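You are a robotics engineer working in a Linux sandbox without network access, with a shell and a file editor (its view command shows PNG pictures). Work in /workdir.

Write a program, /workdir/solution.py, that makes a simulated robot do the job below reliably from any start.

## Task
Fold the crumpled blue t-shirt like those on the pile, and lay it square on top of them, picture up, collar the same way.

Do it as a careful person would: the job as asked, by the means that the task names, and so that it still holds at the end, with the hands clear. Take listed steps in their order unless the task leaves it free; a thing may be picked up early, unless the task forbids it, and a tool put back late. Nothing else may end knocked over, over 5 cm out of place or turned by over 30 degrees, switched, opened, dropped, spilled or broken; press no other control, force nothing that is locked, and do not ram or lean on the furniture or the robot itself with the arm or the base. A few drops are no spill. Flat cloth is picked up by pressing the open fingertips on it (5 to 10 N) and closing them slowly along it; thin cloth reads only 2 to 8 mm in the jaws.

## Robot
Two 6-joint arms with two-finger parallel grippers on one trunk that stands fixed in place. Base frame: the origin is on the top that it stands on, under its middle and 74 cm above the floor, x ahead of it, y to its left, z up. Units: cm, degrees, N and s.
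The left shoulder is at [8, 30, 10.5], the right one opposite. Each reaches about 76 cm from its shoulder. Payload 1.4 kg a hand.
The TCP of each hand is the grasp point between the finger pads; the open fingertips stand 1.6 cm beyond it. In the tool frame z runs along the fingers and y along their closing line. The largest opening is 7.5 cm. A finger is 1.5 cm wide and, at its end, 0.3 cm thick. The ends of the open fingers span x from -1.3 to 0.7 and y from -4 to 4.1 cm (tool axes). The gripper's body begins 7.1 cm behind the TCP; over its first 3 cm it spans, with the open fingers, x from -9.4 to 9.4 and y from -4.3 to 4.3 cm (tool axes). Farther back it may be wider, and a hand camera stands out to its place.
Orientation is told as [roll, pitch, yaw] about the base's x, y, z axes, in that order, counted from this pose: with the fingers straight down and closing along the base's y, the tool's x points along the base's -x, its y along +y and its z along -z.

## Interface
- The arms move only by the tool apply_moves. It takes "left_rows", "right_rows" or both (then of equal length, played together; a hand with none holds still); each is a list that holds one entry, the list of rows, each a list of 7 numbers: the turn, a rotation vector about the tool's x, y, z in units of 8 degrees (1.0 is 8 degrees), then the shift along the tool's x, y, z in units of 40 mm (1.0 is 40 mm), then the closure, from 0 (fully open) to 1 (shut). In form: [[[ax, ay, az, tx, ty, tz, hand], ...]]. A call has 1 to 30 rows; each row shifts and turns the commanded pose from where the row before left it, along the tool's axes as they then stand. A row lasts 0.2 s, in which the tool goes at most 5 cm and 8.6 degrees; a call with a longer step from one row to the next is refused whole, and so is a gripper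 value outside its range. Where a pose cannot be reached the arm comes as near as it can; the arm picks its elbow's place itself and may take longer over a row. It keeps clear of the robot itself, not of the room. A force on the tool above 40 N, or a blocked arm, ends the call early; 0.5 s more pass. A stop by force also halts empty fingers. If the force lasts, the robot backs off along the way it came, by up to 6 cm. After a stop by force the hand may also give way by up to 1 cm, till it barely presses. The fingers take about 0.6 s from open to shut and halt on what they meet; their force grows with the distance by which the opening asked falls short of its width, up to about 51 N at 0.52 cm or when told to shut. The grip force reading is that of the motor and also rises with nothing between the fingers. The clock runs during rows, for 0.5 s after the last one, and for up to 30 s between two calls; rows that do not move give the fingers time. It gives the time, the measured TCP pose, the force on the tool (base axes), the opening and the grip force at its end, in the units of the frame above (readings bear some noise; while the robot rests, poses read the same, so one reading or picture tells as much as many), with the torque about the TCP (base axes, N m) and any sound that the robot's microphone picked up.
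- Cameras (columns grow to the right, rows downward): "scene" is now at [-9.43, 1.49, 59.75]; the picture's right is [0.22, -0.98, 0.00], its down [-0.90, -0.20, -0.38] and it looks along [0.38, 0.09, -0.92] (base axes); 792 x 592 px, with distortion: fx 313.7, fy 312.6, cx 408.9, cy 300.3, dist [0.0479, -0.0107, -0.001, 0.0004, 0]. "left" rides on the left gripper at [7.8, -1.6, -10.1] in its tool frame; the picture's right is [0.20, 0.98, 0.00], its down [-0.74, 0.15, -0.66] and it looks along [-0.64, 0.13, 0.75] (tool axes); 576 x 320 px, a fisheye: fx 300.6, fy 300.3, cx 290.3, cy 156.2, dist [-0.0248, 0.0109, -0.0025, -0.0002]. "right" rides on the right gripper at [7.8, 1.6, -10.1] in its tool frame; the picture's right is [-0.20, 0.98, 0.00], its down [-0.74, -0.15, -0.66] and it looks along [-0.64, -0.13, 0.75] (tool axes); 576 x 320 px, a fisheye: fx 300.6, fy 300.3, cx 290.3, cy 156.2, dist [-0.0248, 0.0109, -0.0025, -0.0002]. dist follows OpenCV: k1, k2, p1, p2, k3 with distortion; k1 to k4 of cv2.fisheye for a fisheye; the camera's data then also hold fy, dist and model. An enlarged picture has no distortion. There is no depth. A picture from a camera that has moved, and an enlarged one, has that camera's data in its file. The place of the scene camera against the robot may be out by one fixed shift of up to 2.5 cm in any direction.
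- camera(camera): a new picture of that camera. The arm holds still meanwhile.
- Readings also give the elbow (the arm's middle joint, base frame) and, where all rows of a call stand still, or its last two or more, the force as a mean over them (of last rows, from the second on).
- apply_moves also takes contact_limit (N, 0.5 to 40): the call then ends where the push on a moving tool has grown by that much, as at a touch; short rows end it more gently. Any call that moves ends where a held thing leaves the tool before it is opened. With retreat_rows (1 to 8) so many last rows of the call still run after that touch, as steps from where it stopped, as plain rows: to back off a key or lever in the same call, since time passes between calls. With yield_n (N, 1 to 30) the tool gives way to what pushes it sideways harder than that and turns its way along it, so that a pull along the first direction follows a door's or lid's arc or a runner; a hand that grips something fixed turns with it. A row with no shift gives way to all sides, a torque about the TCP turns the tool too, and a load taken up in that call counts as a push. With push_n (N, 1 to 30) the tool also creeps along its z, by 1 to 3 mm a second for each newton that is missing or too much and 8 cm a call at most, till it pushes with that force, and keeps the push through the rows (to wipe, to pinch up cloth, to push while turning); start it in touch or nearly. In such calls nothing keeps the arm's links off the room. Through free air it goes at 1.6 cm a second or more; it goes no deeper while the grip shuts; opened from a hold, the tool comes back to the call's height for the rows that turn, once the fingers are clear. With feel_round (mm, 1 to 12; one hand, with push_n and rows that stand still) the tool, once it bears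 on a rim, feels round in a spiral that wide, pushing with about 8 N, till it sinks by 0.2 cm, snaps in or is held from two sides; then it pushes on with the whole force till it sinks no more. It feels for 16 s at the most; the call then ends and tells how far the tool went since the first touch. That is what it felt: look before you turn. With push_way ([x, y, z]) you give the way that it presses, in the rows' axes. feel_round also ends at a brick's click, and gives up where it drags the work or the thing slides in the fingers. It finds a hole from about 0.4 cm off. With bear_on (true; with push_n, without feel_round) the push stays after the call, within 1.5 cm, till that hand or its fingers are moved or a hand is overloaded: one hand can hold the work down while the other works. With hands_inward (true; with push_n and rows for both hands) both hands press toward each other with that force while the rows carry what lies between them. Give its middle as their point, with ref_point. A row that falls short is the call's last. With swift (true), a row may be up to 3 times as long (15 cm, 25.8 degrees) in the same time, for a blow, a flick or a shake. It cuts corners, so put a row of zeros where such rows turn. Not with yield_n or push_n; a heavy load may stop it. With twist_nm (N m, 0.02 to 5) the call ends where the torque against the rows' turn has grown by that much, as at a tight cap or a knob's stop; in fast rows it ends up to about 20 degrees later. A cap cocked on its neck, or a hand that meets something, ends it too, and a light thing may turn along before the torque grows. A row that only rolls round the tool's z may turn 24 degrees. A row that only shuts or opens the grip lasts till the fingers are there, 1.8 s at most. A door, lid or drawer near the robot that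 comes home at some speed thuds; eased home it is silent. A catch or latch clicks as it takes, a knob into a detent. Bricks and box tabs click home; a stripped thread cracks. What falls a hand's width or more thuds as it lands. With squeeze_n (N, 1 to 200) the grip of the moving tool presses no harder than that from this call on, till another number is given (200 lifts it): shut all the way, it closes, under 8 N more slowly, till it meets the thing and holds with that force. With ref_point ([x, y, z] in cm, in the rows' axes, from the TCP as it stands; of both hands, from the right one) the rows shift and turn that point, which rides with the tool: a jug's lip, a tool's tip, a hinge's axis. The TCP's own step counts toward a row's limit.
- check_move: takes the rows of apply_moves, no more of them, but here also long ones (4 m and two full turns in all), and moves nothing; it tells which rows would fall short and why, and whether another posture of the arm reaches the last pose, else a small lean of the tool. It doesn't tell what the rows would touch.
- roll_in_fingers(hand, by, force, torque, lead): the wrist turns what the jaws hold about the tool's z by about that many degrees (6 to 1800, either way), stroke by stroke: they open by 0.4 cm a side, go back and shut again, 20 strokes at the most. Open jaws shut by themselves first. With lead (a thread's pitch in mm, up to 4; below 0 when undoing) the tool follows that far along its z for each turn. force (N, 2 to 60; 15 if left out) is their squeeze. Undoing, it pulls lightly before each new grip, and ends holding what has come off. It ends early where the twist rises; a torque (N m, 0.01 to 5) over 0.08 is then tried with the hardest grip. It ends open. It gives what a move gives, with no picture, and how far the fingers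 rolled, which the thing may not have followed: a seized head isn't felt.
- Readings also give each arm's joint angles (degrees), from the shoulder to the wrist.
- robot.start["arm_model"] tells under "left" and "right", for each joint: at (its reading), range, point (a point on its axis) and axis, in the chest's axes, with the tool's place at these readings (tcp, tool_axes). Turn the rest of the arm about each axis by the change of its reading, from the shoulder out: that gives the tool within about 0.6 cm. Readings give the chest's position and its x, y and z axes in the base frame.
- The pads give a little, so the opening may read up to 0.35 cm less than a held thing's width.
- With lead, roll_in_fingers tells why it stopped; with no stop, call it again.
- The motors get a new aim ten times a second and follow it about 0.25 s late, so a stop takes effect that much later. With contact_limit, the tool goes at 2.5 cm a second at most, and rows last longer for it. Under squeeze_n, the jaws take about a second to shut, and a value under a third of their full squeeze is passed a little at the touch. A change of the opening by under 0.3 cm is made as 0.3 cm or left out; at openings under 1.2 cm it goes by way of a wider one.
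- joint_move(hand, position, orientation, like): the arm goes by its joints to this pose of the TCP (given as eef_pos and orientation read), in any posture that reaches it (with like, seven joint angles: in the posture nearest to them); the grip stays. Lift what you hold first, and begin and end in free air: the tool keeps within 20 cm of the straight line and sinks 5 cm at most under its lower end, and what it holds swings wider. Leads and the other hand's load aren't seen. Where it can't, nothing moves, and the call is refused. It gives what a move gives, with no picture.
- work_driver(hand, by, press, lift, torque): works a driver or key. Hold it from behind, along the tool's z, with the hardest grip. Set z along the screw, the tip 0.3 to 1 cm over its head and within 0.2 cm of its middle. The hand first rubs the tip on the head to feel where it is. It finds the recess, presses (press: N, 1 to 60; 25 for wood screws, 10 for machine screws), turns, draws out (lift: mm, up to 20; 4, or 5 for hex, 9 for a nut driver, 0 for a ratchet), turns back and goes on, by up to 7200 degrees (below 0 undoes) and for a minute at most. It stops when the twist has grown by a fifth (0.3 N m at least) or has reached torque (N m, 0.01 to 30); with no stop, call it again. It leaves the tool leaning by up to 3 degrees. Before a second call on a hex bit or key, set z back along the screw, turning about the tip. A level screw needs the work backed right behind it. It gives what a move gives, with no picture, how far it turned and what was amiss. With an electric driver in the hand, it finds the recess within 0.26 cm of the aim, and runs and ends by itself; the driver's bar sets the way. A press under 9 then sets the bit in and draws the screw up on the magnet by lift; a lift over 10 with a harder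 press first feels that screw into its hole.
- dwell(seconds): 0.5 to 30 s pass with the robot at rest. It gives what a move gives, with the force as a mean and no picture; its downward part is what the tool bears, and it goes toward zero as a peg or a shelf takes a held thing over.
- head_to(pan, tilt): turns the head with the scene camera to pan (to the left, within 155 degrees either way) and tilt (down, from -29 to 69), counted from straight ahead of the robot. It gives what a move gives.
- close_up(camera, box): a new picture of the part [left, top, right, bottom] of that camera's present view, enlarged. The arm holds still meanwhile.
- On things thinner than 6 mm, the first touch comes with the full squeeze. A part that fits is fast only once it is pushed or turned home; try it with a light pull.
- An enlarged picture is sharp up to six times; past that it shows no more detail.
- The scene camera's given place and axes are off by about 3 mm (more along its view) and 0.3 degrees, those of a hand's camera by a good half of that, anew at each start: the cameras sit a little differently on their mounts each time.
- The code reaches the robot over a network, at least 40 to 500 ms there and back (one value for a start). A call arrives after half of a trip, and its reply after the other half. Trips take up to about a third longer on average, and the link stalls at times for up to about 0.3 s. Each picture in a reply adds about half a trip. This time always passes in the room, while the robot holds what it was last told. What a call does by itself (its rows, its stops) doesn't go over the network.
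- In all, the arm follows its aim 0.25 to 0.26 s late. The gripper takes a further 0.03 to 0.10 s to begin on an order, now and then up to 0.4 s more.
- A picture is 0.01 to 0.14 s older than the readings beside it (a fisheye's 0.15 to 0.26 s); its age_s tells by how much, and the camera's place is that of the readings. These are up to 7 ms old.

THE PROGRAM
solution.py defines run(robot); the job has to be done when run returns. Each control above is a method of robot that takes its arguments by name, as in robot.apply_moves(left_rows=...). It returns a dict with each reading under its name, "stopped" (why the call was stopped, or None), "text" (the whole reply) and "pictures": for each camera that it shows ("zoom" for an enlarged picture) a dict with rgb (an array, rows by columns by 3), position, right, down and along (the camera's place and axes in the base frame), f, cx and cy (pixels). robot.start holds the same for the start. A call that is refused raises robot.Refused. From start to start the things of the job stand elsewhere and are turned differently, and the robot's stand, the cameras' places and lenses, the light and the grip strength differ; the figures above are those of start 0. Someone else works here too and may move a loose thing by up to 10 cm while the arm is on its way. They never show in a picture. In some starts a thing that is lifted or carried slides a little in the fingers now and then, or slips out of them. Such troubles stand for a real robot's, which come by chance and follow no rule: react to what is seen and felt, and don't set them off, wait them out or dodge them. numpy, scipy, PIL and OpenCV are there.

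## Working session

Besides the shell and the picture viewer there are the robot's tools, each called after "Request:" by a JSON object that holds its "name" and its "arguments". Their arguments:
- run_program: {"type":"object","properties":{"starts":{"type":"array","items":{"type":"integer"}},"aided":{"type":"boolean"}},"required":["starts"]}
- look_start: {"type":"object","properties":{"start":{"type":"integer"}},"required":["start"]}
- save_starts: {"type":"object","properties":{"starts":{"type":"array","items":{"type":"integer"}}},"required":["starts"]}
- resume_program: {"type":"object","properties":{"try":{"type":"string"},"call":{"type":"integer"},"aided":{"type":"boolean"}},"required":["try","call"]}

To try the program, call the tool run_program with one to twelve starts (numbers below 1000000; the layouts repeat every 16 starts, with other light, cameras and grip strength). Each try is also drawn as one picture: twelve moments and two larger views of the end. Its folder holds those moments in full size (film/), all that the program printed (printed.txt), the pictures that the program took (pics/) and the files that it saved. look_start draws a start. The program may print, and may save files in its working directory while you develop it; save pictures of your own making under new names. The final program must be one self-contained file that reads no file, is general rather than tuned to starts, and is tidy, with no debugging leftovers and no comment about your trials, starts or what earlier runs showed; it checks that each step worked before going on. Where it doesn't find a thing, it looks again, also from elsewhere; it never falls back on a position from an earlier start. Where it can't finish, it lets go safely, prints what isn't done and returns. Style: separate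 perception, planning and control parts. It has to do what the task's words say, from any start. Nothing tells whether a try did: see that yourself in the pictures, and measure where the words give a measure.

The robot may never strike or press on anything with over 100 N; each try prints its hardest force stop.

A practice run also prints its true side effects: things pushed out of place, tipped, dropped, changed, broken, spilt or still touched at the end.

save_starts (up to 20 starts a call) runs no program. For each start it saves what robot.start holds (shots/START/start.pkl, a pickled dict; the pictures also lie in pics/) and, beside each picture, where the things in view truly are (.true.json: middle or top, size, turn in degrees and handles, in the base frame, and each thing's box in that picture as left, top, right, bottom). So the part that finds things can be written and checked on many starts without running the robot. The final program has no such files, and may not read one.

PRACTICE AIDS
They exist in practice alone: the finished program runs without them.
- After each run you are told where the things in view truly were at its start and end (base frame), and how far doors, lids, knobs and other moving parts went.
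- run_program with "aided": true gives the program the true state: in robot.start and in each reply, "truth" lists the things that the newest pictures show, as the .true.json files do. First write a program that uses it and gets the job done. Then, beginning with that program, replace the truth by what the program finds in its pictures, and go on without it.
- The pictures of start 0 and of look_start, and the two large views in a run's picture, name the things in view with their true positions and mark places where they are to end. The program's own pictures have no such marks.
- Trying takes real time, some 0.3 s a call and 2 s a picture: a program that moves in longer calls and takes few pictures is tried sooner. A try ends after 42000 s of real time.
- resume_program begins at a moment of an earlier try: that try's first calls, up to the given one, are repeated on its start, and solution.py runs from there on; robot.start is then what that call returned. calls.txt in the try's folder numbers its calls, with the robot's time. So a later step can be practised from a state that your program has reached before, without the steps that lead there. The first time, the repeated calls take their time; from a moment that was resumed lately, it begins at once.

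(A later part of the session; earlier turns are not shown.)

```bash
cd /workdir; cat src/c_shirt.py src/d_motion.py
```

```text
# ======================================================================
# Perception: the shirt
# ======================================================================

# The flat shirt, measured from the middle of its print: across (toward the orange stripe) and toward the collar.
HALF_WIDTH = 16.0
SIDE_EDGE = 15.0
HEM_LEVEL = -26.0
NECK_HALF = 4.9
NECK_LEVEL = 16.9
WAIST_LEVEL = -5.6
HEM_INSET = 2.7

Strip = namedtuple("Strip", "waist up width length")
Packet = namedtuple("Packet", "centre up size outline")


class Outline:
    """The closed edge of a patch of cloth, counter-clockwise in even steps, with its corners and stitched stretches."""

    STEP = 0.25

    def __init__(self, view, cloth):
        contour = max(cv2.findContours(cloth.astype(np.uint8), cv2.RETR_EXTERNAL, cv2.CHAIN_APPROX_NONE)[0], key=len)
        raw = ndimage.gaussian_filter1d(view.low + contour[:, 0, ::-1] / view.scale, 1.5, axis=0, mode="wrap")
        if cv2.contourArea(raw.astype(np.float32), oriented=True) < 0:
            raw = raw[::-1]
        length = np.r_[0, np.cumsum(norm(np.diff(raw, axis=0)))]
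        self.points = np.stack([np.interp(np.arange(0, length[-1], self.STEP), length, column) for column in raw.T], 1)
        self.inward = unit(heading(self.ahead(0.75) - self.ahead(-0.75)) + 90)
        self.stitch = self.stitching(view)

    def ahead(self, distance):
        return np.roll(self.points, -round(distance / self.STEP), 0)

    def bend(self, reach):
        """By how many degrees the edge turns at each point, between the points so far before and after it."""
        return wrap(heading(self.ahead(reach) - self.points) - heading(self.points - self.ahead(-reach)))

    def stitching(self, view):
        """How much darker a thin line is, that runs beside the edge as the seam of a hem does."""
        depths = np.arange(0.5, 2.5, 0.1)
        shade = np.log(view.at(view.colour[..., 1:].mean(-1), self.points[:, None] + depths[:, None] * self.inward[:, None]) + 0.02)
        shade = ndimage.gaussian_filter(shade, (2.0, 0.7), mode=("wrap", "nearest"))
        line = np.minimum(shade[:, :-8], shade[:, 8:]) - shade[:, 4:-4]
        return ndimage.gaussian_filter1d(np.clip(line.max(1), 0, 0.12), 4, mode="wrap")

    def corners(self):
        bend = self.bend(2.0)
        return np.nonzero((bend > 40) & (bend == ndimage.maximum_filter1d(bend, 13, mode="wrap")))[0]


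class Sight:
    """The shirt as it lies on the table."""

    def __init__(self, view, cloth, room):
        self.view, self.cloth, self.outline, self.print = view, cloth, Outline(view, cloth), Print(view, cloth)
        points = self.outline.points
        self.free = (room.table.margin(points) > 1.0) & ~room.pile.hides(points, 1.6)
        self.area, self.centre = cloth.sum() / view.scale ** 2, view.xy[cloth].mean(0)

    def inside(self, index, depth):
        """The place on the cloth that lies so deep behind this point of the outline."""
        near = self.view.xy[self.cloth & (norm(self.view.xy - self.outline.points[index]) < depth + 1.5)]
        way = near.mean(0) - self.outline.points[index]
        return self.outline.points[index] + depth * way / norm(way)

    def hem(self, whole=True):
        """The right and left end of a straight, stitched edge on the far side. A whole hem shows both of its square corners."""
        outline, found = self.outline, []
        for first, last in itertools.permutations(outline.corners(), 2):
            stretch = (first + np.arange((last - first) % len(outline.points) + 1)) % len(outline.points)
            ends = outline.points[[first, last]]
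            chord, inward = norm(ends[1] - ends[0]), heading(ends[1] - ends[0]) + 90
            bow = np.abs((outline.points[stretch] - ends[0]) @ unit(inward)).max()
            if not (24 < chord < 33.5 and len(stretch) * outline.STEP < 1.055 * chord and bow < 2.6 and abs(wrap(inward - 180)) < 25):
                continue
            flanks = heading(np.array([outline.ahead(-3.5)[first], outline.ahead(3.5)[last]]) - ends)
            square = chord > 27.5 and np.abs(wrap(flanks - inward)).max() < 30 and self.free[stretch].all()
            if (square or not whole) and np.minimum(outline.stitch[stretch] / 0.035, 1).mean() > 0.25:
                found.append((chord, ends))
        return max(found, key=lambda edge: edge[0])[1] if found else None


class Figure:
    """A shirt that lies face up, measured in the frame of its print: across (toward the orange stripe) and toward the collar."""

    def __init__(self, sight):
        self.sight, self.origin, self.up = sight, sight.print.centre, sight.print.up
        self.near = self.far = None
        folds = [self.edge(facing, across, (HEM_LEVEL + 2, 10)) for facing, across in ((180, (-12.5, -6)), (0, (6, 12.5)))]
        folds = [fold for fold in itertools.takewhile(lambda fold: len(fold) > 90, folds)]
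        if folds:
            self.up -= np.degrees(np.arctan(np.mean([np.polyfit(fold[:, 1], fold[:, 0], 1)[0] for fold in folds])))
            self.near = np.median(self.edge(180, (-13.5, -5), (HEM_LEVEL + 2, 10))[:, 0])
        if len(folds) == 2:
            self.far = np.median(self.edge(0, (5, 13.5), (HEM_LEVEL + 2, 10))[:, 0])

    def points(self):
        return (self.sight.outline.points - self.origin) @ turn2(self.up - 90)

    def place(self, across, along):
        return self.origin + turn2(self.up - 90) @ [across, along]

    def edge(self, facing, across, along):
        """The free points of the outline in a window that face this way (0: to the orange side)."""
        points, outward = self.points(), heading(-self.sight.outline.inward) - self.up + 90
        inside = ((points > [across[0], along[0]]) & (points < [across[1], along[1]])).all(1)
        return points[inside & self.sight.free & (np.abs(wrap(outward - facing)) < 50)]

    def neck(self, sign):
        """The sharp corner at one side of the collar (sign 1: the orange side), or where the print says it should be."""
        points, expected = self.points(), np.array([sign * NECK_HALF, NECK_LEVEL])
        away = np.abs(points - expected)
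        merit = np.where(self.sight.free & (away[:, 0] < 4.5), self.sight.outline.bend(1.25) - away @ [3, 12], 0)
        return points[merit.argmax()] if merit.max() > 12 else expected

    def line(self, sign, low, high):
        """The ends of the fold line at the hem and at the shoulder, so far from the cloth's middle; None if it lies badly."""
        side = self.edge(90 - 90 * sign, sorted([sign * 10.5, sign * 20]), (HEM_LEVEL + 2, -2))
        if len(side) < 20:
            return None
        side = side[side[:, 1] < side[:, 1].min() + 10]
        across = sign * (np.percentile(sign * side[:, 0], 75) - SIDE_EDGE + low)
        hem = self.edge(-90, (across - 5, across + 3), (HEM_LEVEL - 3, HEM_LEVEL + 3))
        if len(hem) < 8:
            return None
        shoulder = self.neck(sign) + [sign * (high - NECK_HALF), -2.2 - 0.35 * (high - NECK_HALF)]
        return self.place(across, np.median(hem[:, 1]) + HEM_INSET), self.place(*shoulder)

    def fold_line(self):
        """The line along which the next side is to be folded under: first the red one, then the orange one."""
        if self.near is None:
            return self.line(-1, *P["near"])
        return self.line(1, *P["far"]) if self.far is None and self.points()[:, 0].min() > self.near - 3.5 else None

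    def strip(self, width):
        """The waist, heading and width of a shirt whose sides are both neatly folded under; else None."""
        if self.far is None:
            return None
        points, middle = self.points(), (self.near + self.far) / 2
        hem, neck = np.median(points[(points[:, 1] < -15) & (np.abs(points[:, 0] - middle) < 6), 1]), points[:, 1].max()
        sticking_out = max(points[:, 0].max() - self.far, self.near - points[:, 0].min(), hem - points[:, 1].min())
        log("   strip", np.array([self.near, self.far, hem, neck, sticking_out]))  # DEV
        if abs(self.far - self.near - width) > 2.5 or abs(middle) > 2 or sticking_out > 2 or abs(neck - hem - NECK_LEVEL + HEM_LEVEL) > 3:
            return None
        return Strip(self.place(middle, (neck + hem) / 2 + P["waist"]), self.up, self.far - self.near, neck - hem)

    def packet(self, size):
        """The middle, heading, size and outline of a shirt that is folded neatly to about this size; else None."""
        near, far = (self.edge(facing, across, (WAIST_LEVEL + 1, 11)) for facing, across in ((180, (-12.5, -5)), (0, (5, 13))))
        fold = self.edge(-90, (-6, 6), (WAIST_LEVEL - 4, WAIST_LEVEL + 4))
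        if min(len(near), len(far), len(fold)) < 30:
            return None
        askew = np.arctan(np.mean([np.polyfit(side[:, 1], side[:, 0], 1)[0] for side in (near, far)]))
        self.up -= np.degrees(askew)
        near, far, fold = (points @ turn2(np.degrees(askew)).T for points in (near, far, fold))
        points = self.points()
        low, high = np.array([np.median(near[:, 0]), np.median(fold[:, 1])]), np.array([np.median(far[:, 0]), points[:, 1].max()])
        sticking_out = np.r_[low - points.min(0), points.max(0) - high].max()
        log("   packet", low, high, sticking_out, self.up)  # DEV
        high[0] -= 0.5
        if np.abs(high - low - size).max() > 3.5 or sticking_out > 2.5:
            return None
        return Packet(self.place(*(low + high) / 2), self.up, high - low, points - (low + high) / 2)


class Stacked:
    """The shirt on the pile: where its print lies against that of the pile, and how far any cloth stands out beyond the pile."""

    def __init__(self, view, pile):
        cloth = min(view.patches(view.cloth, 100), key=lambda patch: norm(view.xy[patch] - pile.centre).min(), default=view.cloth)
        self.print = Print(view, cloth)
        levels = np.linspace(0, view.z, 9)
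        self.overhang = np.min([pile.distance(view.on_level(view.xy[cloth], z)) for z in levels], 0).max(initial=0)
        if self.print.whole:
            self.turn = wrap(self.print.up - pile.up)
            self.offset = (self.print.centre - pile.print_centre) @ pile.axes

    def fault(self):
        """What is amiss, in words; None if the shirt lies well."""
        if not self.print.whole:
            return "its picture does not show whole"
        if abs(self.turn) > 9:
            return "it lies askew"
        if self.overhang > 3.0 or np.abs(self.offset).max() > 3.0:
            return "it stands out beyond the pile"
        return None
# ======================================================================
# Planning: arm motion
# ======================================================================

CLEARANCES = 1.4, 2.4, 3.6
SLACK = 14.0, 20.0, 20.0
TIP = 1.6


def tool_axes(attitude):
    """Tool axes for (yaw, lean, tilt): the fingers lean toward the heading yaw, and tilt to its left."""
    (c, cl, ct), (s, sl, st) = (f(np.radians(np.moveaxis(attitude, -1, 0))) for f in (np.cos, np.sin))
    ahead, y, up = np.stack([c, s, 0 * c], -1), np.stack([-s * ct, c * ct, st], -1), np.stack([s * st, -c * st, ct], -1)
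    cl, sl = cl[..., None], sl[..., None]
    return np.stack([-ahead * cl - up * sl, y, ahead * sl - up * cl], -1)


def shortfall(values, least):
    return np.maximum(0, least - values) ** 2


class ArmModel:
    """Closed-form kinematics of one arm, and balls that cover its links."""

    HAND = np.array([[0.3, 4.3, 1.6, 0.6], [0.3, -4.3, 1.6, 0.6], [-0.6, 6.5, -6.5, 1.1], [-0.6, -6.5, -6.5, 1.1],
                     [-8.7, 5.2, -6.2, 1.4], [-8.7, -5.2, -6.2, 1.4], [-4.2, 7.8, -11.7, 1.0], [-4.2, -7.8, -11.7, 1.0],
                     [-4.4, 0.0, -9.0, 3.8], [-5.0, 0.0, -18.5, 5.6], [8.5, 2.2, -11.5, 1.7], [3.8, 0.7, -13.0, 1.2]])
    RADII = np.r_[HAND[:, 3], 4.3, 3.5, 4.0, 5.0, 6.0]
    ELBOW = 15
    MAST = (([-0.4, 0.0, 0.0], [-1.6, 0.0, 3.2], 6.0), ([1.6, 0.0, 7.0], [-19.0, 0.0, 56.5], 1.8))

    def __init__(self, start, side):
        model = start["arm_model"][side]
        chest = np.array(start["chest position"])
        point = np.array(model["point"]) + chest
        tcp, axes = np.array(model["tcp"]) + chest, np.array(model["tool_axes"]).T
        self.base = point[0, :2]
        self.shoulder = np.array([norm(point[1, :2] - self.base), point[1, 2]])
        self.upper, self.fore = norm(point[3] - point[1]), norm(point[4] - point[3])
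        wrist = point[6] + axes[:, 2] * ((point[5] - point[6]) @ axes[:, 2])
        self.wrist, self.neck = axes.T @ (wrist - tcp), norm(wrist - point[4])
        fore = point[4] - point[3]
        at = model["at"]
        self.crank = np.degrees(np.arctan2(fore[2], norm(fore[:2]))) + at[1] + at[3]
        self.limits = np.array(model["range"])[[1, 3, 4, 5, 6]]
        self.hand = np.vstack([self.HAND[:, :3] * [1, -np.sign(self.base[1]), 1], self.wrist])

    def solve(self, pose):
        """Returns the margins to the joints' limits (degrees) and the balls' centres."""
        p, axes = pose[..., :3], tool_axes(pose[..., 3:6])
        hand = p[..., None, :] + np.einsum("...ij,kj->...ki", axes, self.hand - [0, 0, TIP])
        flat = hand[..., -1, :2] - self.base
        r = norm(flat) + 1e-9
        out = np.concatenate([flat / r[..., None], 0 * r[..., None]], -1)
        up = np.array([0.0, 0.0, 1.0])
        across = np.cross(up, out)
        z = axes[..., 2]
        pitch = np.arctan2((z * out).sum(-1), -z[..., 2])
        sway = np.degrees(np.arcsin(np.clip((z * across).sum(-1), -1, 1)))
        axis5 = out * np.cos(pitch)[..., None] + up * np.sin(pitch)[..., None]
        roll = np.degrees(np.arctan2((axes[..., 1] * axis5).sum(-1), -(axes[..., 0] * axis5).sum(-1)))
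        dr = r - self.neck * np.sin(pitch) - self.shoulder[0]
        dz = hand[..., -1, 2] + self.neck * np.cos(pitch) - self.shoulder[1]
        d = np.hypot(dr, dz)
        rise = np.arctan2(dz, dr) + np.arccos(
            np.clip((d * d + self.upper ** 2 - self.fore ** 2) / (2 * d * self.upper), -1, 1))
        er, ez = self.upper * np.cos(rise), self.upper * np.sin(rise)
        q2 = 90 - np.degrees(rise)
        q3 = self.crank - q2 - np.degrees(np.arctan2(dz - ez, dr - er))
        q = np.stack([q2, q3, 180 - np.degrees(pitch) - q2 - q3, 90 + sway, roll], -1)
        reach = np.stack([8 * (self.upper + self.fore - d), 2 * (r - 4), 62 - np.abs(sway)], -1)
        margins = np.concatenate([q - self.limits[:, 0], self.limits[:, 1] - q, reach], -1)

        def place(a, b):
            return np.r_[self.base, 0] + out * (a + self.shoulder[0])[..., None] + up * (b + self.shoulder[1])[..., None]

        joint4, elbow = place(dr, dz), place(er, ez)
        links = [joint4, (2 * joint4 + elbow) / 3, (joint4 + 2 * elbow) / 3, elbow, place(er / 2, ez / 2)]
        return margins, np.concatenate([hand[..., :-1, :], np.stack(links, -2)], -2)

    def trouble(self, margins, balls, room, clearance):
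        """Zero for a pose that is well within reach and clear of the mast, the room and the arm itself."""
        hand, radii = balls[..., :len(self.HAND), :], self.HAND[:, 3]
        foot, up = np.r_[self.base, 0.0], np.array([0.0, 0.0, 1.0])
        gaps = [segment_distance(balls, np.array(a), np.array(b)) - r - self.RADII for a, b, r in self.MAST]
        gaps += [segment_distance(hand, f, f + 8 * up) - 4.2 - radii for f in (foot, foot * [1, -1, 1])]
        gaps += [segment_distance(hand, foot + self.shoulder[1] * up, balls[..., self.ELBOW, None, :]) - 6.0 - radii,
                 hand[..., 2:, 2] - room.floor(hand[..., 2:, :2]) - radii[2:] + 0.7,
                 room.wall_distance(balls[..., :2]) - self.RADII]
        return shortfall(margins / 3, 1.5).sum(-1) + shortfall(np.concatenate(gaps, -1), clearance).sum(-1)


class MotionPlanner:
    """Turns way points into rows. A pose is the fingertips' x, y, z, and yaw, lean, tilt and grip; the attitude gives way."""

    SPACING = np.array([3.0, 3.0, 3.0, 12.0, 12.0, 12.0, 1.0])

    def __init__(self, start, room):
        self.models, self.room = {side: ArmModel(start, side) for side in SIDES}, room

    def azimuth(self, side, xy):
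        return float(heading(np.asarray(xy[:2]) - self.models[side].base))

    def trouble(self, poses, clearance=CLEARANCES[0]):
        """The trouble of poses of one hand or of both, given by side."""
        solved = {side: self.models[side].solve(pose) for side, pose in poses.items()}
        total = sum(self.models[side].trouble(*solved[side], self.room, clearance) for side in poses)
        if len(poses) == 2:
            left, right = (solved[side][1] for side in SIDES)
            square = (left ** 2).sum(-1)[..., :, None] + (right ** 2).sum(-1)[..., None, :] - 2 * left @ right.swapaxes(-1, -2)
            gaps = np.sqrt(np.maximum(square, 0)) - ArmModel.RADII[:, None] - ArmModel.RADII
            total = total + shortfall(gaps, clearance + 1.2).sum((-1, -2))
        return total

    def knots(self, poses, ways):
        """Both hands' wished poses at close steps, as an array of step, side and pose."""
        count = len(next(iter(ways.values())))
        table = [[poses[side] for side in SIDES]]
        for k in range(count):
            table.append([[old if side not in ways or ways[side][k][i] is None else ways[side][k][i] for i, old in enumerate(pose)]
                          for side, pose in zip(SIDES, table[-1])])
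        table = np.array(table, float)
        counts = np.ceil(norm(np.diff(table, axis=0) / self.SPACING).max(1) + 1e-6).astype(int)
        return np.concatenate([table[:1]] + [np.linspace(a, b, n + 1)[1:] for a, b, n in zip(table, table[1:], counts)])

    def relax(self, wished, moving, clearance, slack=SLACK):
        """Bends the attitudes of the moving hands as little as will avoid trouble. Returns the poses and their cost."""
        low = wished[1:, moving, 2] - self.room.floor(wished[1:, moving, :2]) < 2.9
        weight = np.ones(low.shape + (3,)) / np.square(slack)
        weight[..., 2] *= 1 + 60 * low
        weight[-1] *= 6
        probes = np.vstack([np.zeros(3 * len(moving)), 0.05 * np.eye(3 * len(moving))]).reshape(-1, 1, len(moving), 3)

        def cost(flat):
            bend = flat.reshape(weight.shape)
            poses = np.repeat(wished[None, 1:], len(probes), 0)
            poses[:, :, moving, 3:6] += bend + probes
            trouble = 60 * self.trouble({side: poses[:, :, k] for k, side in enumerate(SIDES)}, clearance)
            jerk = np.diff(bend, axis=0, prepend=0)
            slope = (trouble[1:] - trouble[0]).T.reshape(bend.shape) / 0.05 + 2 * weight * bend - 0.04 * np.diff(jerk, axis=0, append=0)
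            return trouble[0].sum() + (weight * bend ** 2).sum() + 0.02 * (jerk ** 2).sum(), slope.ravel()

        outward = np.radians(heading(wished[1:, moving, :2] - [self.models[SIDES[k]].base for k in moving]) - wished[1:, moving, 3])
        guesses = [0 * weight, np.stack([0 * outward, 45 * np.cos(outward), 45 * np.sin(outward)], -1) - wished[1:, moving, 3:6] * [0, 1, 1]]
        best = None
        for guess in guesses:
            if best is None or best.fun > 8 * len(wished):
                result = optimize.minimize(cost, guess.ravel(), jac=True, method="L-BFGS-B", options={"maxiter": 120, "ftol": 1e-5})
                best = result if best is None or result.fun < best.fun else best
        poses = wished.copy()
        poses[1:, moving, 3:6] += best.x.reshape(weight.shape)
        return poses, best.fun

    def settle(self, poses, goals, clearance):
        """The poses nearest to these goals that are free of trouble."""
        wished = self.knots(poses, {side: [point] for side, point in goals.items()})[-1]
        settled = self.relax(np.array([wished] * 4), [k for k, side in enumerate(SIDES) if side in goals], clearance, (7, 20, 20))[0][-1]
        return {side: settled[k] for k, side in enumerate(SIDES) if side in goals}

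    def plan(self, poses, ways, speed, clearance, slack=SLACK):
        """One pose per row for each hand that has way points (in which None keeps a value)."""
        moving = [k for k, side in enumerate(SIDES) if side in ways]
        path, _ = self.relax(self.knots(poses, ways), moving, clearance, slack)
        axes = tool_axes(path[..., 3:6])
        turns = np.degrees(np.arccos(np.clip(((axes[1:] * axes[:-1]).sum((-1, -2)) - 1) / 2, -1, 1)))
        steps = np.abs(np.diff(path, axis=0))
        clock = np.r_[0, np.cumsum(np.max([norm(steps[..., :3]) / (0.2 * speed), turns / 7.8, steps[..., 6] / 0.3], (0, 2)) + 1e-6)]
        count = int(np.ceil(clock[-1]))
        pace = np.r_[0.3, 0.7, np.ones(count - 2), 0.7, 0.3] if count > 2 else np.ones(count)
        times = np.cumsum(pace) / pace.sum() * clock[-1]
        return {SIDES[k]: np.stack([np.interp(times, clock, column) for column in path[:, k].T], 1) for k in moving}
```

```bash
cd /workdir; cat src/d_steps.py
```

```text
# ======================================================================
# Planning: where to take the cloth and how to lay it
# ======================================================================

class CreasePlanner:
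    """Chooses grasps and the way points of each laying. It moves nothing."""

    EDGE_GAP, PILE_GAP = 1.5, 4.2
    TUCK_ATTITUDES = {True: {"left": (-197, 0, 8), "right": (-10, 0, -20)}, False: {"left": (-180, 0, -10), "right": (15, 0, 10)}}

    def __init__(self, motion):
        self.motion, self.room, self.failed = motion, motion.room, []

    def crowding(self, points, margin, gap):
        """How badly cloth at these places would hang over the table's edge or lie on the pile."""
        return (shortfall(self.room.table.margin(points), margin) + shortfall(self.room.pile.distance(points), gap)).sum(-1)

    def grasp(self, side, xy, yaw, turn=180.0):
        """The cost and the grasp at xy that is easiest with this yaw, or with it turned by multiples of turn."""
        azimuth = self.motion.azimuth(side, xy)
        yaws = azimuth + wrap(yaw + turn * np.arange(round(360 / turn)) - azimuth)
        poses = np.array([[*xy, self.room.floor(xy), a, lean, 0, 1] for a in yaws for lean in (0, -20, 20, 40)])
        costs = self.motion.trouble({side: poses}) + ((poses[:, 3] - azimuth) / 120) ** 2 + np.abs(poses[:, 4]) / 200
        return costs.min() + shortfall(self.room.table.margin(xy), 2.5), (xy, poses[costs.argmin(), 3:6])

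    def best_grasp(self, side, sight, merit, depth=2.6):
        """The grasp behind the point of the outline that has the most merit, is in reach and has not just failed."""
        merit = np.where(sight.free, merit, -np.inf)
        for _ in range(40):
            index = merit.argmax()
            xy = sight.inside(index, depth)
            cost, grasp = self.grasp(side, xy, heading(xy - sight.outline.points[index]))
            if cost < 1.5 and np.isfinite(merit[index]) and all(norm(xy - place) > 2 for place in self.failed):
                return grasp
            merit[norm(sight.outline.points - sight.outline.points[index]) < 1.5] = -np.inf
        raise Setback(f"no edge of the shirt is in reach of the {side} hand")

    def loose_end(self, sight, laid_out):
        """A hand and its grasp on a sleeve's end, or on the near end of a laid-out hem. The red side belongs in the right hand."""
        offsets = sight.outline.points - sight.centre
        if laid_out:
            side = "right" if sight.print.stripes else "left"
            return side, self.best_grasp(side, sight, offsets @ unit(-135))
        stitched = ndimage.uniform_filter1d(np.minimum(sight.outline.stitch, 0.06), 44, mode="wrap")
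        return "right", self.best_grasp("right", sight, stitched + 0.0008 * norm(offsets))

    def off_pile(self):
        """The hand that reaches the shirt on the pile best, and its grasp."""
        pile = self.room.pile
        options = [(*self.grasp(side, xy, pile.up, 90), side) for side in SIDES for xy in pile.centre + [[0, 0], [-4, 4], [4, 4]] @ pile.axes.T]
        cost, grasp, side = min(options, key=lambda option: option[0] + 3 * any(norm(option[1][0] - place) < 2 for place in self.failed))
        return side, grasp

    def tail(self, side, sight, held):
        """The grasp on the end that is farthest from the held place."""
        return self.best_grasp(side, sight, norm(sight.outline.points - held))

    @staticmethod
    def depth(sight, ends):
        """How far each point of the outline lies beyond the line between the ends that the shirt was laid by."""
        return np.where(sight.free, (sight.outline.points - ends["right"]) @ unit(heading(ends["left"] - ends["right"]) - 90), 0)

    def apex_merit(self, sight, ends, keeper):
        """Is largest at the corner of the lower edge that is farthest from the keeper's end."""
        depth = self.depth(sight, ends)
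        lower = np.minimum(depth - 0.7 * depth.max(), 0)
        return norm(sight.outline.points - ends[keeper]) + 0.5 * depth + 4 * lower + sight.outline.bend(2.0) / 30

    def keeper(self, sight, ends):
        """The hand whose end is to be kept, while the other one takes a corner of the lower edge."""
        return max(SIDES, key=lambda side: self.apex_merit(sight, ends, side).max())

    def apex(self, sight, ends, held):
        """The grasps on the keeper's end, unless that is still held, and on the corner that is farthest from it."""
        keeper = held[0] if held else self.keeper(sight, ends)
        grasps = {OTHER[keeper]: self.best_grasp(OTHER[keeper], sight, self.apex_merit(sight, ends, keeper))}
        if not held:
            offsets, outward = sight.outline.points - ends[keeper], unit(heading(ends[keeper] - ends[OTHER[keeper]]))
            grasps[keeper] = self.best_grasp(keeper, sight, offsets @ outward - 0.5 * norm(offsets))
        return grasps

    def hem_grasps(self, hem):
        """Both hands' grasps on the hem's corners; None where they are out of reach."""
        along = (hem[1] - hem[0]) / norm(hem[1] - hem[0])
        inward = turn2(90) @ along
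        right, left = sorted([hem[0] + 2.5 * along + 2.3 * inward, hem[1] - 2.5 * along + 2.3 * inward], key=lambda xy: xy[1])
        normal = heading(left - right) - 90
        options = {"right": self.grasp("right", right, normal + 25, 360), "left": self.grasp("left", left, normal - 25, 360)}
        return None if max(cost for cost, _ in options.values()) > 1.5 else {side: option[1] for side, option in options.items()}

    @staticmethod
    def pair(stations, span, attitudes):
        """Way points for two hands so far apart, from stations (middle, z, heading from the right hand to the left)."""
        return {side: [goal(middle + sign * span / 2 * unit(line), z, np.add(attitudes[side], [line, 0, 0])) for middle, z, line in stations]
                for side, sign in (("left", 1), ("right", -1))}

    def trail(self, side, place):
        """One hand lets the shirt hang, and then draws it out across the table."""
        sign = 1 if side == "right" else -1
        marks = np.array([[9, 19 * sign], [0, -21 * sign]])
        lane = min((np.array(shift, float) for shift in itertools.product(range(19, 26), range(0, 5))),
                   key=lambda shift: self.crowding(shift + marks, 4, 1) + ((shift - [24, 0]) ** 2) @ [0.05, 0.1])
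        way = [goal(lane + [dx, sign * y], z, (sign * 60, 30, 0))
               for dx, y, z in ((0, 8, 38.5), (0, 18.5, 51.5), (0, 18.5, 43.5), (-1, -15.5, 6.5), (-1, -19.5, 2.1))]
        return {side: [goal(place[:2], max(place[2], self.room.floor(place[:2]) + 13.5))] + way[:2]}, {side: way[2:]}

    def lane(self):
        """Where along y the hem of a hanging shirt has the most room in front of the robot."""
        return min(np.arange(-6.0, 8.0, 0.5), key=lambda y: self.crowding(np.array([[30.5, y - 16], [30.5, y + 16]]), 6, 4) + y * y / 20)

    def hang(self, places):
        """Both hands lift the shirt clear of the table."""
        span, middle = norm(places["left"] - places["right"]), (places["left"] + places["right"]) / 2
        line = 90 + wrap(heading(places["left"] - places["right"]) - 90)
        return self.pair([(middle, 12.5, line), (np.array([37.5, self.lane()]), 41, 90)], span, {"left": (-115, 20, 0), "right": (-65, 20, 0)})

    def show_tail(self, span, lower):
        """Lays the lower part of a hanging shirt flat, the farther out the lower the hands start, and gathers the rest behind it."""
        y, hanging, aside = self.lane(), {"left": (-115, 10, 0), "right": (-65, 10, 0)}, {"left": (-95, 8, -15), "right": (-85, 8, 15)}
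        ways = [self.pair([(np.array([x, y]), z, 90)], min(span, most), attitudes) for x, z, most, attitudes in (
            (37.5, 38 - lower, 50, hanging), (14.3, 14.5 - lower, 38, hanging), (13, 8 - lower / 2, 35, aside), (13.5, 2.5, 35, aside))]
        return {side: [way[side][0] for way in ways] for side in SIDES}

    def spread(self, places):
        """Lets the shirt hang by its hem, turns it, and lays it flat with the collar to the left."""
        span, middle = norm(places["left"] - places["right"]), (places["left"] + places["right"]) / 2
        line = 90 + wrap(heading(places["left"] - places["right"]) - 90)
        marks = np.array([[6.8, 2], [6.8, 41], [16, 41]])
        corner = min((np.array(xy, float) for xy in itertools.product(range(13, 19), range(-25, -15))),
                     key=lambda xy: self.crowding(xy + marks, 5, 1) + ((xy - [16, -19]) ** 2).sum() / 10)
        end, attitudes = corner + [HALF_WIDTH, 1.0], {"left": (-115, 0, 0), "right": (-65, 0, 0)}
        hang = self.pair([(middle, 16.5, line), (np.array([32, 4]), 47, 70), (end + [0, 42], 47, 0)], span, attitudes)
        lay = self.pair([(end + [0, 42], 43, 0), (end + [0, 3], 4.6, 0), (end, 1.8, 0)], span, attitudes)
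        return hang, lay

    def fold_grasps(self, line, first):
        """The grasps on a fold line: the right hand at the hem, clear of the table's edge, the left one at the shoulder, clear of the pile."""
        up, inset = heading(line[1] - line[0]), np.arange(0, 4.1, 0.25)[:, None]
        hem, shoulder = line[0] + inset * unit(up), line[1] - inset * unit(up)
        hem = hem[np.argmin(shortfall(self.room.table.margin(hem), self.EDGE_GAP) + 0.01 * inset[:, 0])]
        shoulder = shoulder[np.argmin(shortfall(self.room.pile.distance(shoulder), self.PILE_GAP) + 0.01 * inset[:, 0])]
        options = {side: self.grasp(side, xy, up + self.TUCK_ATTITUDES[first][side][0], 360) for side, xy in (("right", hem), ("left", shoulder))}
        if max(cost for cost, _ in options.values()) > 3.5 or self.room.pile.distance(shoulder) < self.PILE_GAP - 1:
            return None
        return {side: option[1] for side, option in options.items()}

    def strip_place(self, span, width):
        """Where the first fold of a strip leaves the most room for the second one: its middle and its heading."""
        bases = np.array([model.base for model in self.motion.models.values()])

        def cost(place):
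            middle, up = np.array(place[:2]), place[2]
            *near, hem, shoulder = middle + (np.array([[0, -0.5], [0, 0.5], [1, -0.5], [0.9, 0.5]]) * [width, span]) @ turn2(up - 90).T
            cramped = shortfall(norm(np.array(near)[:, None] - bases), 14.5).sum() + 2 * shortfall(np.array(near)[:, 0], 14).sum()
            tight = 2 * shortfall(self.room.table.margin(hem), self.EDGE_GAP + 0.5) + shortfall(self.room.pile.distance(shoulder), self.PILE_GAP + 0.5)
            return cramped + tight + (middle - [16.5, 1.5]) ** 2 @ [0.05, 0.1] + (up - 90) ** 2 / 30

        *middle, up = min(itertools.product(np.arange(11, 20, 0.5), np.arange(-4, 8, 0.5), (87, 90, 93)), key=cost)
        return np.array(middle), up

    def tuck(self, places, width, first):
        """Lifts a fold line in over the shirt till its side hangs, and lays it outward so that the side ends up underneath.

        Also gives the shift by which the opening hands leave the fold, where the robot leaves room for it."""
        span, middle = norm(places["left"] - places["right"]), (places["left"] + places["right"]) / 2
        line = heading(places["left"] - places["right"])
        edge, up = self.strip_place(span, width) if first else (middle, line)
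        inward, attitudes = unit(up + (-90 if first else 90)), self.TUCK_ATTITUDES[first]
        stations = [(edge + s * inward, z, up) for s, z in (P["tuck1"] if first else P["tuck2"])]
        halfway = 0.6 * middle + 0.4 * stations[0][0], 0.6 * stations[0][1], line
        lay = self.pair(stations[1:], span + P["tstretch"], attitudes)
        away = np.clip(lay["left"][-1][0] - 14.5, 0, 1.5) if first else 0.0
        return self.pair([halfway, stations[0]], span, attitudes), lay, -away * inward

    @staticmethod
    def waist_grasps(strip):
        """Both hands' grasps on the line along which a strip is folded in half."""
        across = (strip.width / 2 - P["inset"]) * unit(strip.up - 90)
        return {"right": (strip.waist - across, (strip.up - 90, P["rlean"], 0)), "left": (strip.waist + across, (strip.up - 90, P["llean"], 0))}

    def halve(self, places, strip):
        """Lifts a strip by its waist and rolls it over its hem, which stays on the table, till the lower half lies underneath.

        The packet comes to lie so far out that a slanted hand fits between it and the robot, but still on the table."""
        span, middle = norm(places["left"] - places["right"]), (places["left"] + places["right"]) / 2
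        line = heading(places["left"] - places["right"])
        roll = np.multiply(P["roll"], (strip.length / 2 + P["waist"]) / 20.7)
        across, shifts = np.clip(P["out"] - middle[0], 0, 3.5), np.arange(0, 4.1, 0.25)
        corners = middle + (across + strip.width / 2) * unit(line) + (shifts[:, None] + roll[-1, 0] - 1.5) * unit(line + 90)
        middle = middle + across * unit(line) + shifts[np.argmin(shortfall(self.room.table.margin(corners), 0.5) + 0.05 * shifts)] * unit(line + 90)
        return self.pair([(middle + s * unit(line + 90), z, line) for s, z in roll], span + P["stretch"],
                         {"left": (0, P["llean"], 0), "right": (0, P["rlean"], 0)})

    @staticmethod
    def clamp_attitude(side, up, slant):
        """A hand at one side of a packet, closing across it, with the fingers slanted toward its middle."""
        return (up - 180, 15, -slant) if side == "left" else (up, P["rcl"], -slant)

    @staticmethod
    def bite(packet, misses):
        """Where the fingertips are to hold all layers of a packet, from its middle: at its sides, short of the hem and the shoulders."""
        length = packet.size[1]
        along = min(length - 2.5, NECK_LEVEL - HEM_LEVEL - length) - P["along"] - length / 2
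        return np.array([min(P["half"], packet.size[0] / 2 - 3.2), along]) - misses * np.array([0.4, 1.5])

    def clamps(self, packet, bite):
        """For each hand: where its fingertips are to meet, its attitude, and how far behind that place the bare table begins."""
        beside, clamps = packet.outline[np.abs(packet.outline[:, 1] - bite[1]) < 2, 0], {}
        for side, sign, deeper, gap in (("left", 1, P["deeper"], 0.8), ("right", -1, 0.0, 1.6)):
            across = bite[0] - deeper
            clamps[side] = (packet.centre + turn2(packet.up - 90) @ [sign * across, bite[1]], self.clamp_attitude(side, packet.up, P["slant"][side]),
                            np.clip((sign * beside).max() + gap - across, 5.8, 8.5))
        return clamps

    def stack(self, packet, bite):
        """Lifts a packet by its open end, and lays it on the pile from the fold on."""
        pile, drop = self.room.pile, packet.size[1] / 2 + bite[1]
        centre, up = pile.centre + pile.axes @ P["shift"], packet.up + wrap(pile.up - packet.up)

        def station(centre, up, s, z, slants):
            return {side: goal(centre + turn2(up - 90) @ [sign * (bite[0] + P["widen"]), bite[1] + s], z, self.clamp_attitude(side, up, slant))
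                    for side, sign, slant in zip(SIDES, (1, -1), slants)}

        lift = [station(packet.centre, packet.up, -3, 10, (15, 45)), station(packet.centre, packet.up, -8, drop + 5.5, (5, 45))]
        carry = [station(centre, up, 3.5 - drop, pile.height + drop + 2, (-10, 55))]
        lay = [station(centre, up, s, pile.height + z, slants)
               for s, z, slants in ((5 - drop, drop - 2, (0, 50)), (-3.5, 5.5, (8, 48)), (0, P["low"], (20, 45)))]
        return [{side: [stop[side] for stop in part] for side in SIDES} for part in (lift, carry, lay)]
```

```bash
cd /workdir; cat src/e_control.py
```

```text
# ======================================================================
# Control: arms and camera
# ======================================================================

OPENING = 7.5


def goal(xy=(None, None), z=None, attitude=(None, None, None), width=None):
    return xy[0], xy[1], z, *attitude, None if width is None else 1 - width / OPENING


class Setback(Exception):
    """A step did not work as planned."""


class Hands:
    """Moves the arms along planned paths and keeps track of their commanded poses."""

    PARKED = {"left": 14, "right": 0}

    def __init__(self, robot, planner):
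        self.robot, self.planner, self.reading, self.pose = robot, planner, robot.start, {}
        self.astray = True
        for side in SIDES:
            self.adopt_reading(side, 1 - self.width(side) / OPENING)

    def position(self, side):
        return self.reading[side + "_eef_pos"] + self.rotation(side).apply([0, 0, -TIP])

    def lag(self, side):
        return self.pose[side][:3] - self.position(side)

    def rotation(self, side):
        return Rotation.from_euler("xyz", self.reading[side + "_orientation"], degrees=True)

    def width(self, side):
        return self.reading[side + "_gripper_width"]

    def holds(self, side):
        return 0.08 < self.width(side) < 2.5 and self.pose[side][6] > 0.95

    def confirm(self, sides=SIDES):
        for side in sides:
            if not self.holds(side):
                raise Setback(f"the {side} hand holds nothing")

    def adopt_reading(self, side, grip):
        yaw, tilt, lean = self.rotation(side).as_euler("ZXY", degrees=True)
        azimuth = self.planner.azimuth(side, self.position(side))
        self.pose[side] = np.r_[self.position(side), azimuth + wrap(yaw - azimuth), -lean, tilt, np.clip(grip, 0, 1)]

    def rows(self, side, path):
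        """The rows that lead from the commanded pose through these poses."""
        poses = np.vstack([self.pose[side], path])
        axes = tool_axes(poses[:, 3:6])
        back = axes[:-1].swapaxes(1, 2)
        turns = Rotation.from_matrix(back @ axes[1:]).as_rotvec(degrees=True) / 8
        shifts = np.einsum("kij,kj->ki", back, np.diff(poses[:, :3] - TIP * axes[:, :, 2], axis=0)) / 4
        return [np.column_stack([turns, shifts, np.clip(poses[1:, 6], 0, 1)]).tolist()]

    def play(self, paths):
        """Runs one pose per row, and goes on after a row that fell only a little short."""
        done, count = 0, len(next(iter(paths.values())))
        while done < count:
            part = {side: path[done:done + 30] for side, path in paths.items()}
            try:
                self.reading = self.robot.apply_moves(**{side + "_rows": self.rows(side, path) for side, path in part.items()})
            except self.robot.Refused as refusal:
                raise Setback(f"a move was refused: {refusal}")
            short = np.array(re.findall(r"row (\d+): [^;]*; short by ([\d.]+) cm and ([\d.]+) deg", self.reading["text"]), float).reshape(-1, 3)
            done += int(short[:, 0].min(initial=min(30, count - done)))
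            self.pose.update({side: np.array(path[done - 1]) for side, path in paths.items()})
            trace(self)  # DEV
            self.astray = self.astray or len(short) > 0 or bool(self.reading["stopped"])
            if self.reading["stopped"] or (short[:, 1:] > [1.5, 9.0]).any():
                for side in paths:
                    self.adopt_reading(side, self.pose[side][6])
                raise Setback(self.reading["stopped"] or "a pose was out of reach")

    def reachable(self, paths):
        count = len(next(iter(paths.values())))
        picks = np.linspace(0, count - 1, min(count, 30)).round().astype(int)
        reply = self.robot.check_move(**{side + "_rows": self.rows(side, path[picks]) for side, path in paths.items()})
        if "fall short" in reply["text"]: log("   CHECK", reply["text"])  # DEV
        return "fall short" not in reply["text"]

    def move(self, ways, speed=22.0, rest=0, slack=SLACK, clearances=CLEARANCES):
        """Plans a move through the way points, with more clearance where the robot would refuse it, and runs it."""
        for clearance in clearances:
            paths = self.planner.plan(self.pose, ways, speed, clearance, slack)
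            audit(self, paths)  # DEV
            if self.reachable(paths):
                break
        self.play({side: np.vstack([path] + [path[-1:]] * rest) for side, path in paths.items()})

    @staticmethod
    @contextlib.contextmanager
    def slips_allowed():
        """Goes on after a call that ended because cloth slid out of the closing fingers."""
        try:
            yield
        except Setback as setback:
            if "left the tool" not in str(setback):
                raise

    def pinch(self, grasps, width, thinnest):
        """Presses the open fingertips on the cloth at side -> (xy, attitude) and closes them along it. Returns the places held.

        A hand that catches less than its thinnest hold tries again: harder, wider and a little nearer to the other hand."""
        places, middle, sides = {}, np.mean([xy for xy, _ in grasps.values()], 0), list(grasps)
        for effort in range(3):
            for side in sides:
                xy = grasps[side][0]
                places[side] = xy + 0.7 * effort * (middle - xy) / max(norm(middle - xy), 20.0)
            goals = {side: goal(places[side], self.pressing_level(side, places[side]) - 0.4 * effort, grasps[side][1], min(width + 0.8 * effort, 7.2))
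                     for side in sides}
            with self.slips_allowed():
                if effort:
                    self.unpinch(sides, width)
                self.press_and_close(goals, 3.4 if effort else 9.5)
                sides = [side for side in sides if not self.holds(side) or (effort < 2 and self.width(side) < thinnest.get(side, 0))]
            if not sides:
                return places
        raise Setback("the fingers caught no cloth")

    def unpinch(self, sides, width):
        """Opens the fingers along the cloth, which smooths it again."""
        self.play({side: np.array([[*self.pose[side][:2], self.pose[side][2] + 0.2 + 0.05 * k, *self.pose[side][3:6], 1 - k / 4 * width / OPENING]
                                   for k in range(1, 5)]) for side in sides})

    def pressing_level(self, side, xy):
        """The height to ask for, so that the soft arm presses the fingertips lightly on what is at xy."""
        return self.planner.room.floor(xy) - 0.55 - 0.013 * norm(xy - self.planner.models[side].base)

    def press_and_close(self, goals, height):
        for clearance in CLEARANCES:
            pressed = self.planner.settle(self.pose, goals, clearance)
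            self.move({side: [pose + [0, 0, rise, 0, 0, 0, 0] for rise in (height, 3.4)] for side, pose in pressed.items()})
            turning = int(max(norm(pose[3:6] - self.pose[side][3:6]) for side, pose in pressed.items()) / 6)
            paths = {side: np.tile(pose, (10, 1)) for side, pose in pressed.items()}
            for side, path in paths.items():
                path[:, :2] += 0.6 * np.clip(self.lag(side)[:2], -0.8, 0.8)
                path[:, 2] += 1.6, 0.7, 0.2, 0.1, 0, -0.1, 0, -0.1, 0, 0.1
                path[3:9, 6], path[9, 6] = np.linspace(path[0, 6], 1, 6), 1
                paths[side] = np.vstack([np.linspace(self.pose[side], path[0], turning + 2)[1:-1], path])
            if self.reachable(paths):
                break
        self.play(paths)

    @staticmethod
    def on_lower_tip(tip, attitude, width):
        """The pose at which the lower fingertip of a slanted hand is at this place."""
        closing = tool_axes(np.asarray(attitude, float))[:, 1]
        return np.r_[tip + closing * np.sign(closing[2]) * width / 2, attitude, 1 - width / OPENING]

    def clamp(self, bites):
        """Scoops up an edge with the lower finger of each slanted hand, as given by side -> (xy, attitude, run-up).

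        The fingers first feel the table, so that they can slide on it with only a light push."""
        levels = {side: self.pressing_level(side, bite[0]) for side, bite in bites.items()}

        def pose(side, attitude, behind, rise):
            xy, wished, _ = bites[side]
            return self.on_lower_tip(raised(xy - behind * unit(wished[0] - 90), levels[side] + rise), attitude, min(6.5, 2.2 * behind))

        def slide(steps):
            self.play({side: np.array([pose(side, self.pose[side][3:6], *step) for step in steps[side]]) for side in SIDES})

        self.move({side: [pose(side, attitude, run_up, rise) for rise in (9.5, 3.0)] for side, (_, attitude, run_up) in bites.items()},
                  clearances=CLEARANCES[1:])
        slide({side: [(bite[2], rise) for rise in (2.2, 1.2, 0.4, 0.0)] for side, bite in bites.items()})
        for side in SIDES:
            levels[side] += np.clip(-self.lag(side)[2] - P["press"][side], -0.3, 1.5)
        with self.slips_allowed():
            slide({side: [(behind, 0.0) for behind in (*np.linspace(bite[2], 3.2, 7), 2.6, 2.0, 1.4, 0.9, 0.6)] + [(0.35, 0.05), (0.15, 0.1)]
                   for side, bite in bites.items()})
        slide(dict.fromkeys(SIDES, [(0.0, 0.2), (0.0, 0.25)]))

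    def unclamp(self):
        """Opens the slanted hands as far as their holds swell, and draws the lower fingers out from under the cloth."""
        ways = {}
        for side, pose in self.pose.items():
            wider = np.clip(5 * self.width(side) / P["unclamp"][side][-1][2], 1, 1.8)
            ways[side] = [tuple(self.on_lower_tip(pose[:3] + raised(behind * unit(pose[3] + 90), rise), pose[3:6], wider * width))
                          for behind, rise, width in P["unclamp"][side]]
        self.move(ways, speed=5)

    def stretch(self, most):
        """Moves the hands apart in steps till the cloth between them is taut, or they are so far apart."""
        while True:
            span = self.pose["left"][:3] - self.pose["right"][:3]
            step, before = min(3.0, most - norm(span)), norm(self.position("left") - self.position("right"))
            if step < 1.5:
                return
            shift = np.r_[span / norm(span) * step / 4, np.zeros(4)]
            self.play({"left": self.pose["left"] + [shift, 2 * shift], "right": self.pose["right"] - [shift, 2 * shift]})
            after = norm(self.position("left") - self.position("right"))
            if norm(span) + step - after > 3.0 and after - before < 0.6 * step:
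                self.play({"left": self.pose["left"] - [shift], "right": self.pose["right"] + [shift]})
                return

    def lower(self, sides):
        """Brings what the hands hold down to the table, well inside of its edge."""
        room, ways = self.planner.room, {}
        for side in sides:
            xy = self.pose[side][:2] - max(0, 12 - room.table.margin(self.pose[side][:2])) * room.table.edge[:2]
            ways[side] = [goal(xy, min(self.pose[side][2], room.floor(xy) + 6))]
        with contextlib.suppress(Setback):
            self.move(ways, speed=14)

    def release(self, sides=SIDES, width=3.5, away=(0.0, 0.0)):
        """Opens the hands while they rise a little and draw away by this shift."""
        ways = {side: [(*self.pose[side][:3] + share * np.r_[away, 0.4], *self.pose[side][3:6], min(self.pose[side][6], 1 - opening / OPENING))
                       for share, opening in ((0.1, width / 2), (0.6, width), (1.0, width))] for side in sides}
        if any(away):
            self.move(ways, speed=4)
        else:
            self.play({side: np.array(way) for side, way in ways.items()})

    def park(self, sides=SIDES):
        """Takes the open hands up and out of the camera's view. After a cut-off move, their commanded poses are set anew."""
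        self.move({side: [goal(z=max(self.pose[side][2], self.planner.room.floor(self.pose[side][:2]) + 9.5), width=4.0),
                          goal(self.planner.models[side].base + 19.5 * unit(self.PARKED[side]), 20.5, (self.PARKED[side], 20, 0))] for side in sides})
        if self.astray:
            for side in sides:
                axes = tool_axes(self.pose[side][3:6])
                self.reading = self.robot.joint_move(hand=side, position=(self.pose[side][:3] - TIP * axes[:, 2]).tolist(),
                                                     orientation=Rotation.from_matrix(axes * [-1, 1, -1]).as_euler("xyz", degrees=True).tolist())
                trace(self)  # DEV
            self.astray = len(sides) < len(SIDES)


class Eye:
    """Takes enlarged pictures with the head's camera and corrects the camera's place."""

    def __init__(self, robot):
        self.robot, self.shift, self.wide = robot, np.zeros(3), None

    def aim(self, pan, tilt):
        self.robot.head_to(pan=pan, tilt=tilt)
        self.wide = self.robot.camera(camera="scene")["pictures"]["scene"]

    def shoot(self, low, high):
        """A picture of the part of the table between these corners."""
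        corners = raised(np.array(list(itertools.product(*zip(low, high)))), 0.0)
        pixels = project({key: np.asarray(value) for key, value in self.wide.items()}, corners - self.shift)
        limit = np.array(self.wide["rgb"].shape[1::-1]) - 1
        box = np.r_[np.clip(pixels.min(0) - 8, 0, limit - 40), np.clip(pixels.max(0) + 8, 40, limit)]
        picture = self.robot.close_up(camera="scene", box=[int(v) for v in box])["pictures"]["zoom"]
        picture = {key: np.asarray(value) for key, value in picture.items()}
        return dict(picture, position=picture["position"] + self.shift)

    def calibrate(self):
        shift = camera_shift(self.shoot((-2, -30), (14, 30)))
        if shift is not None:
            self.shift = self.shift + shift
        return shift is not None
```

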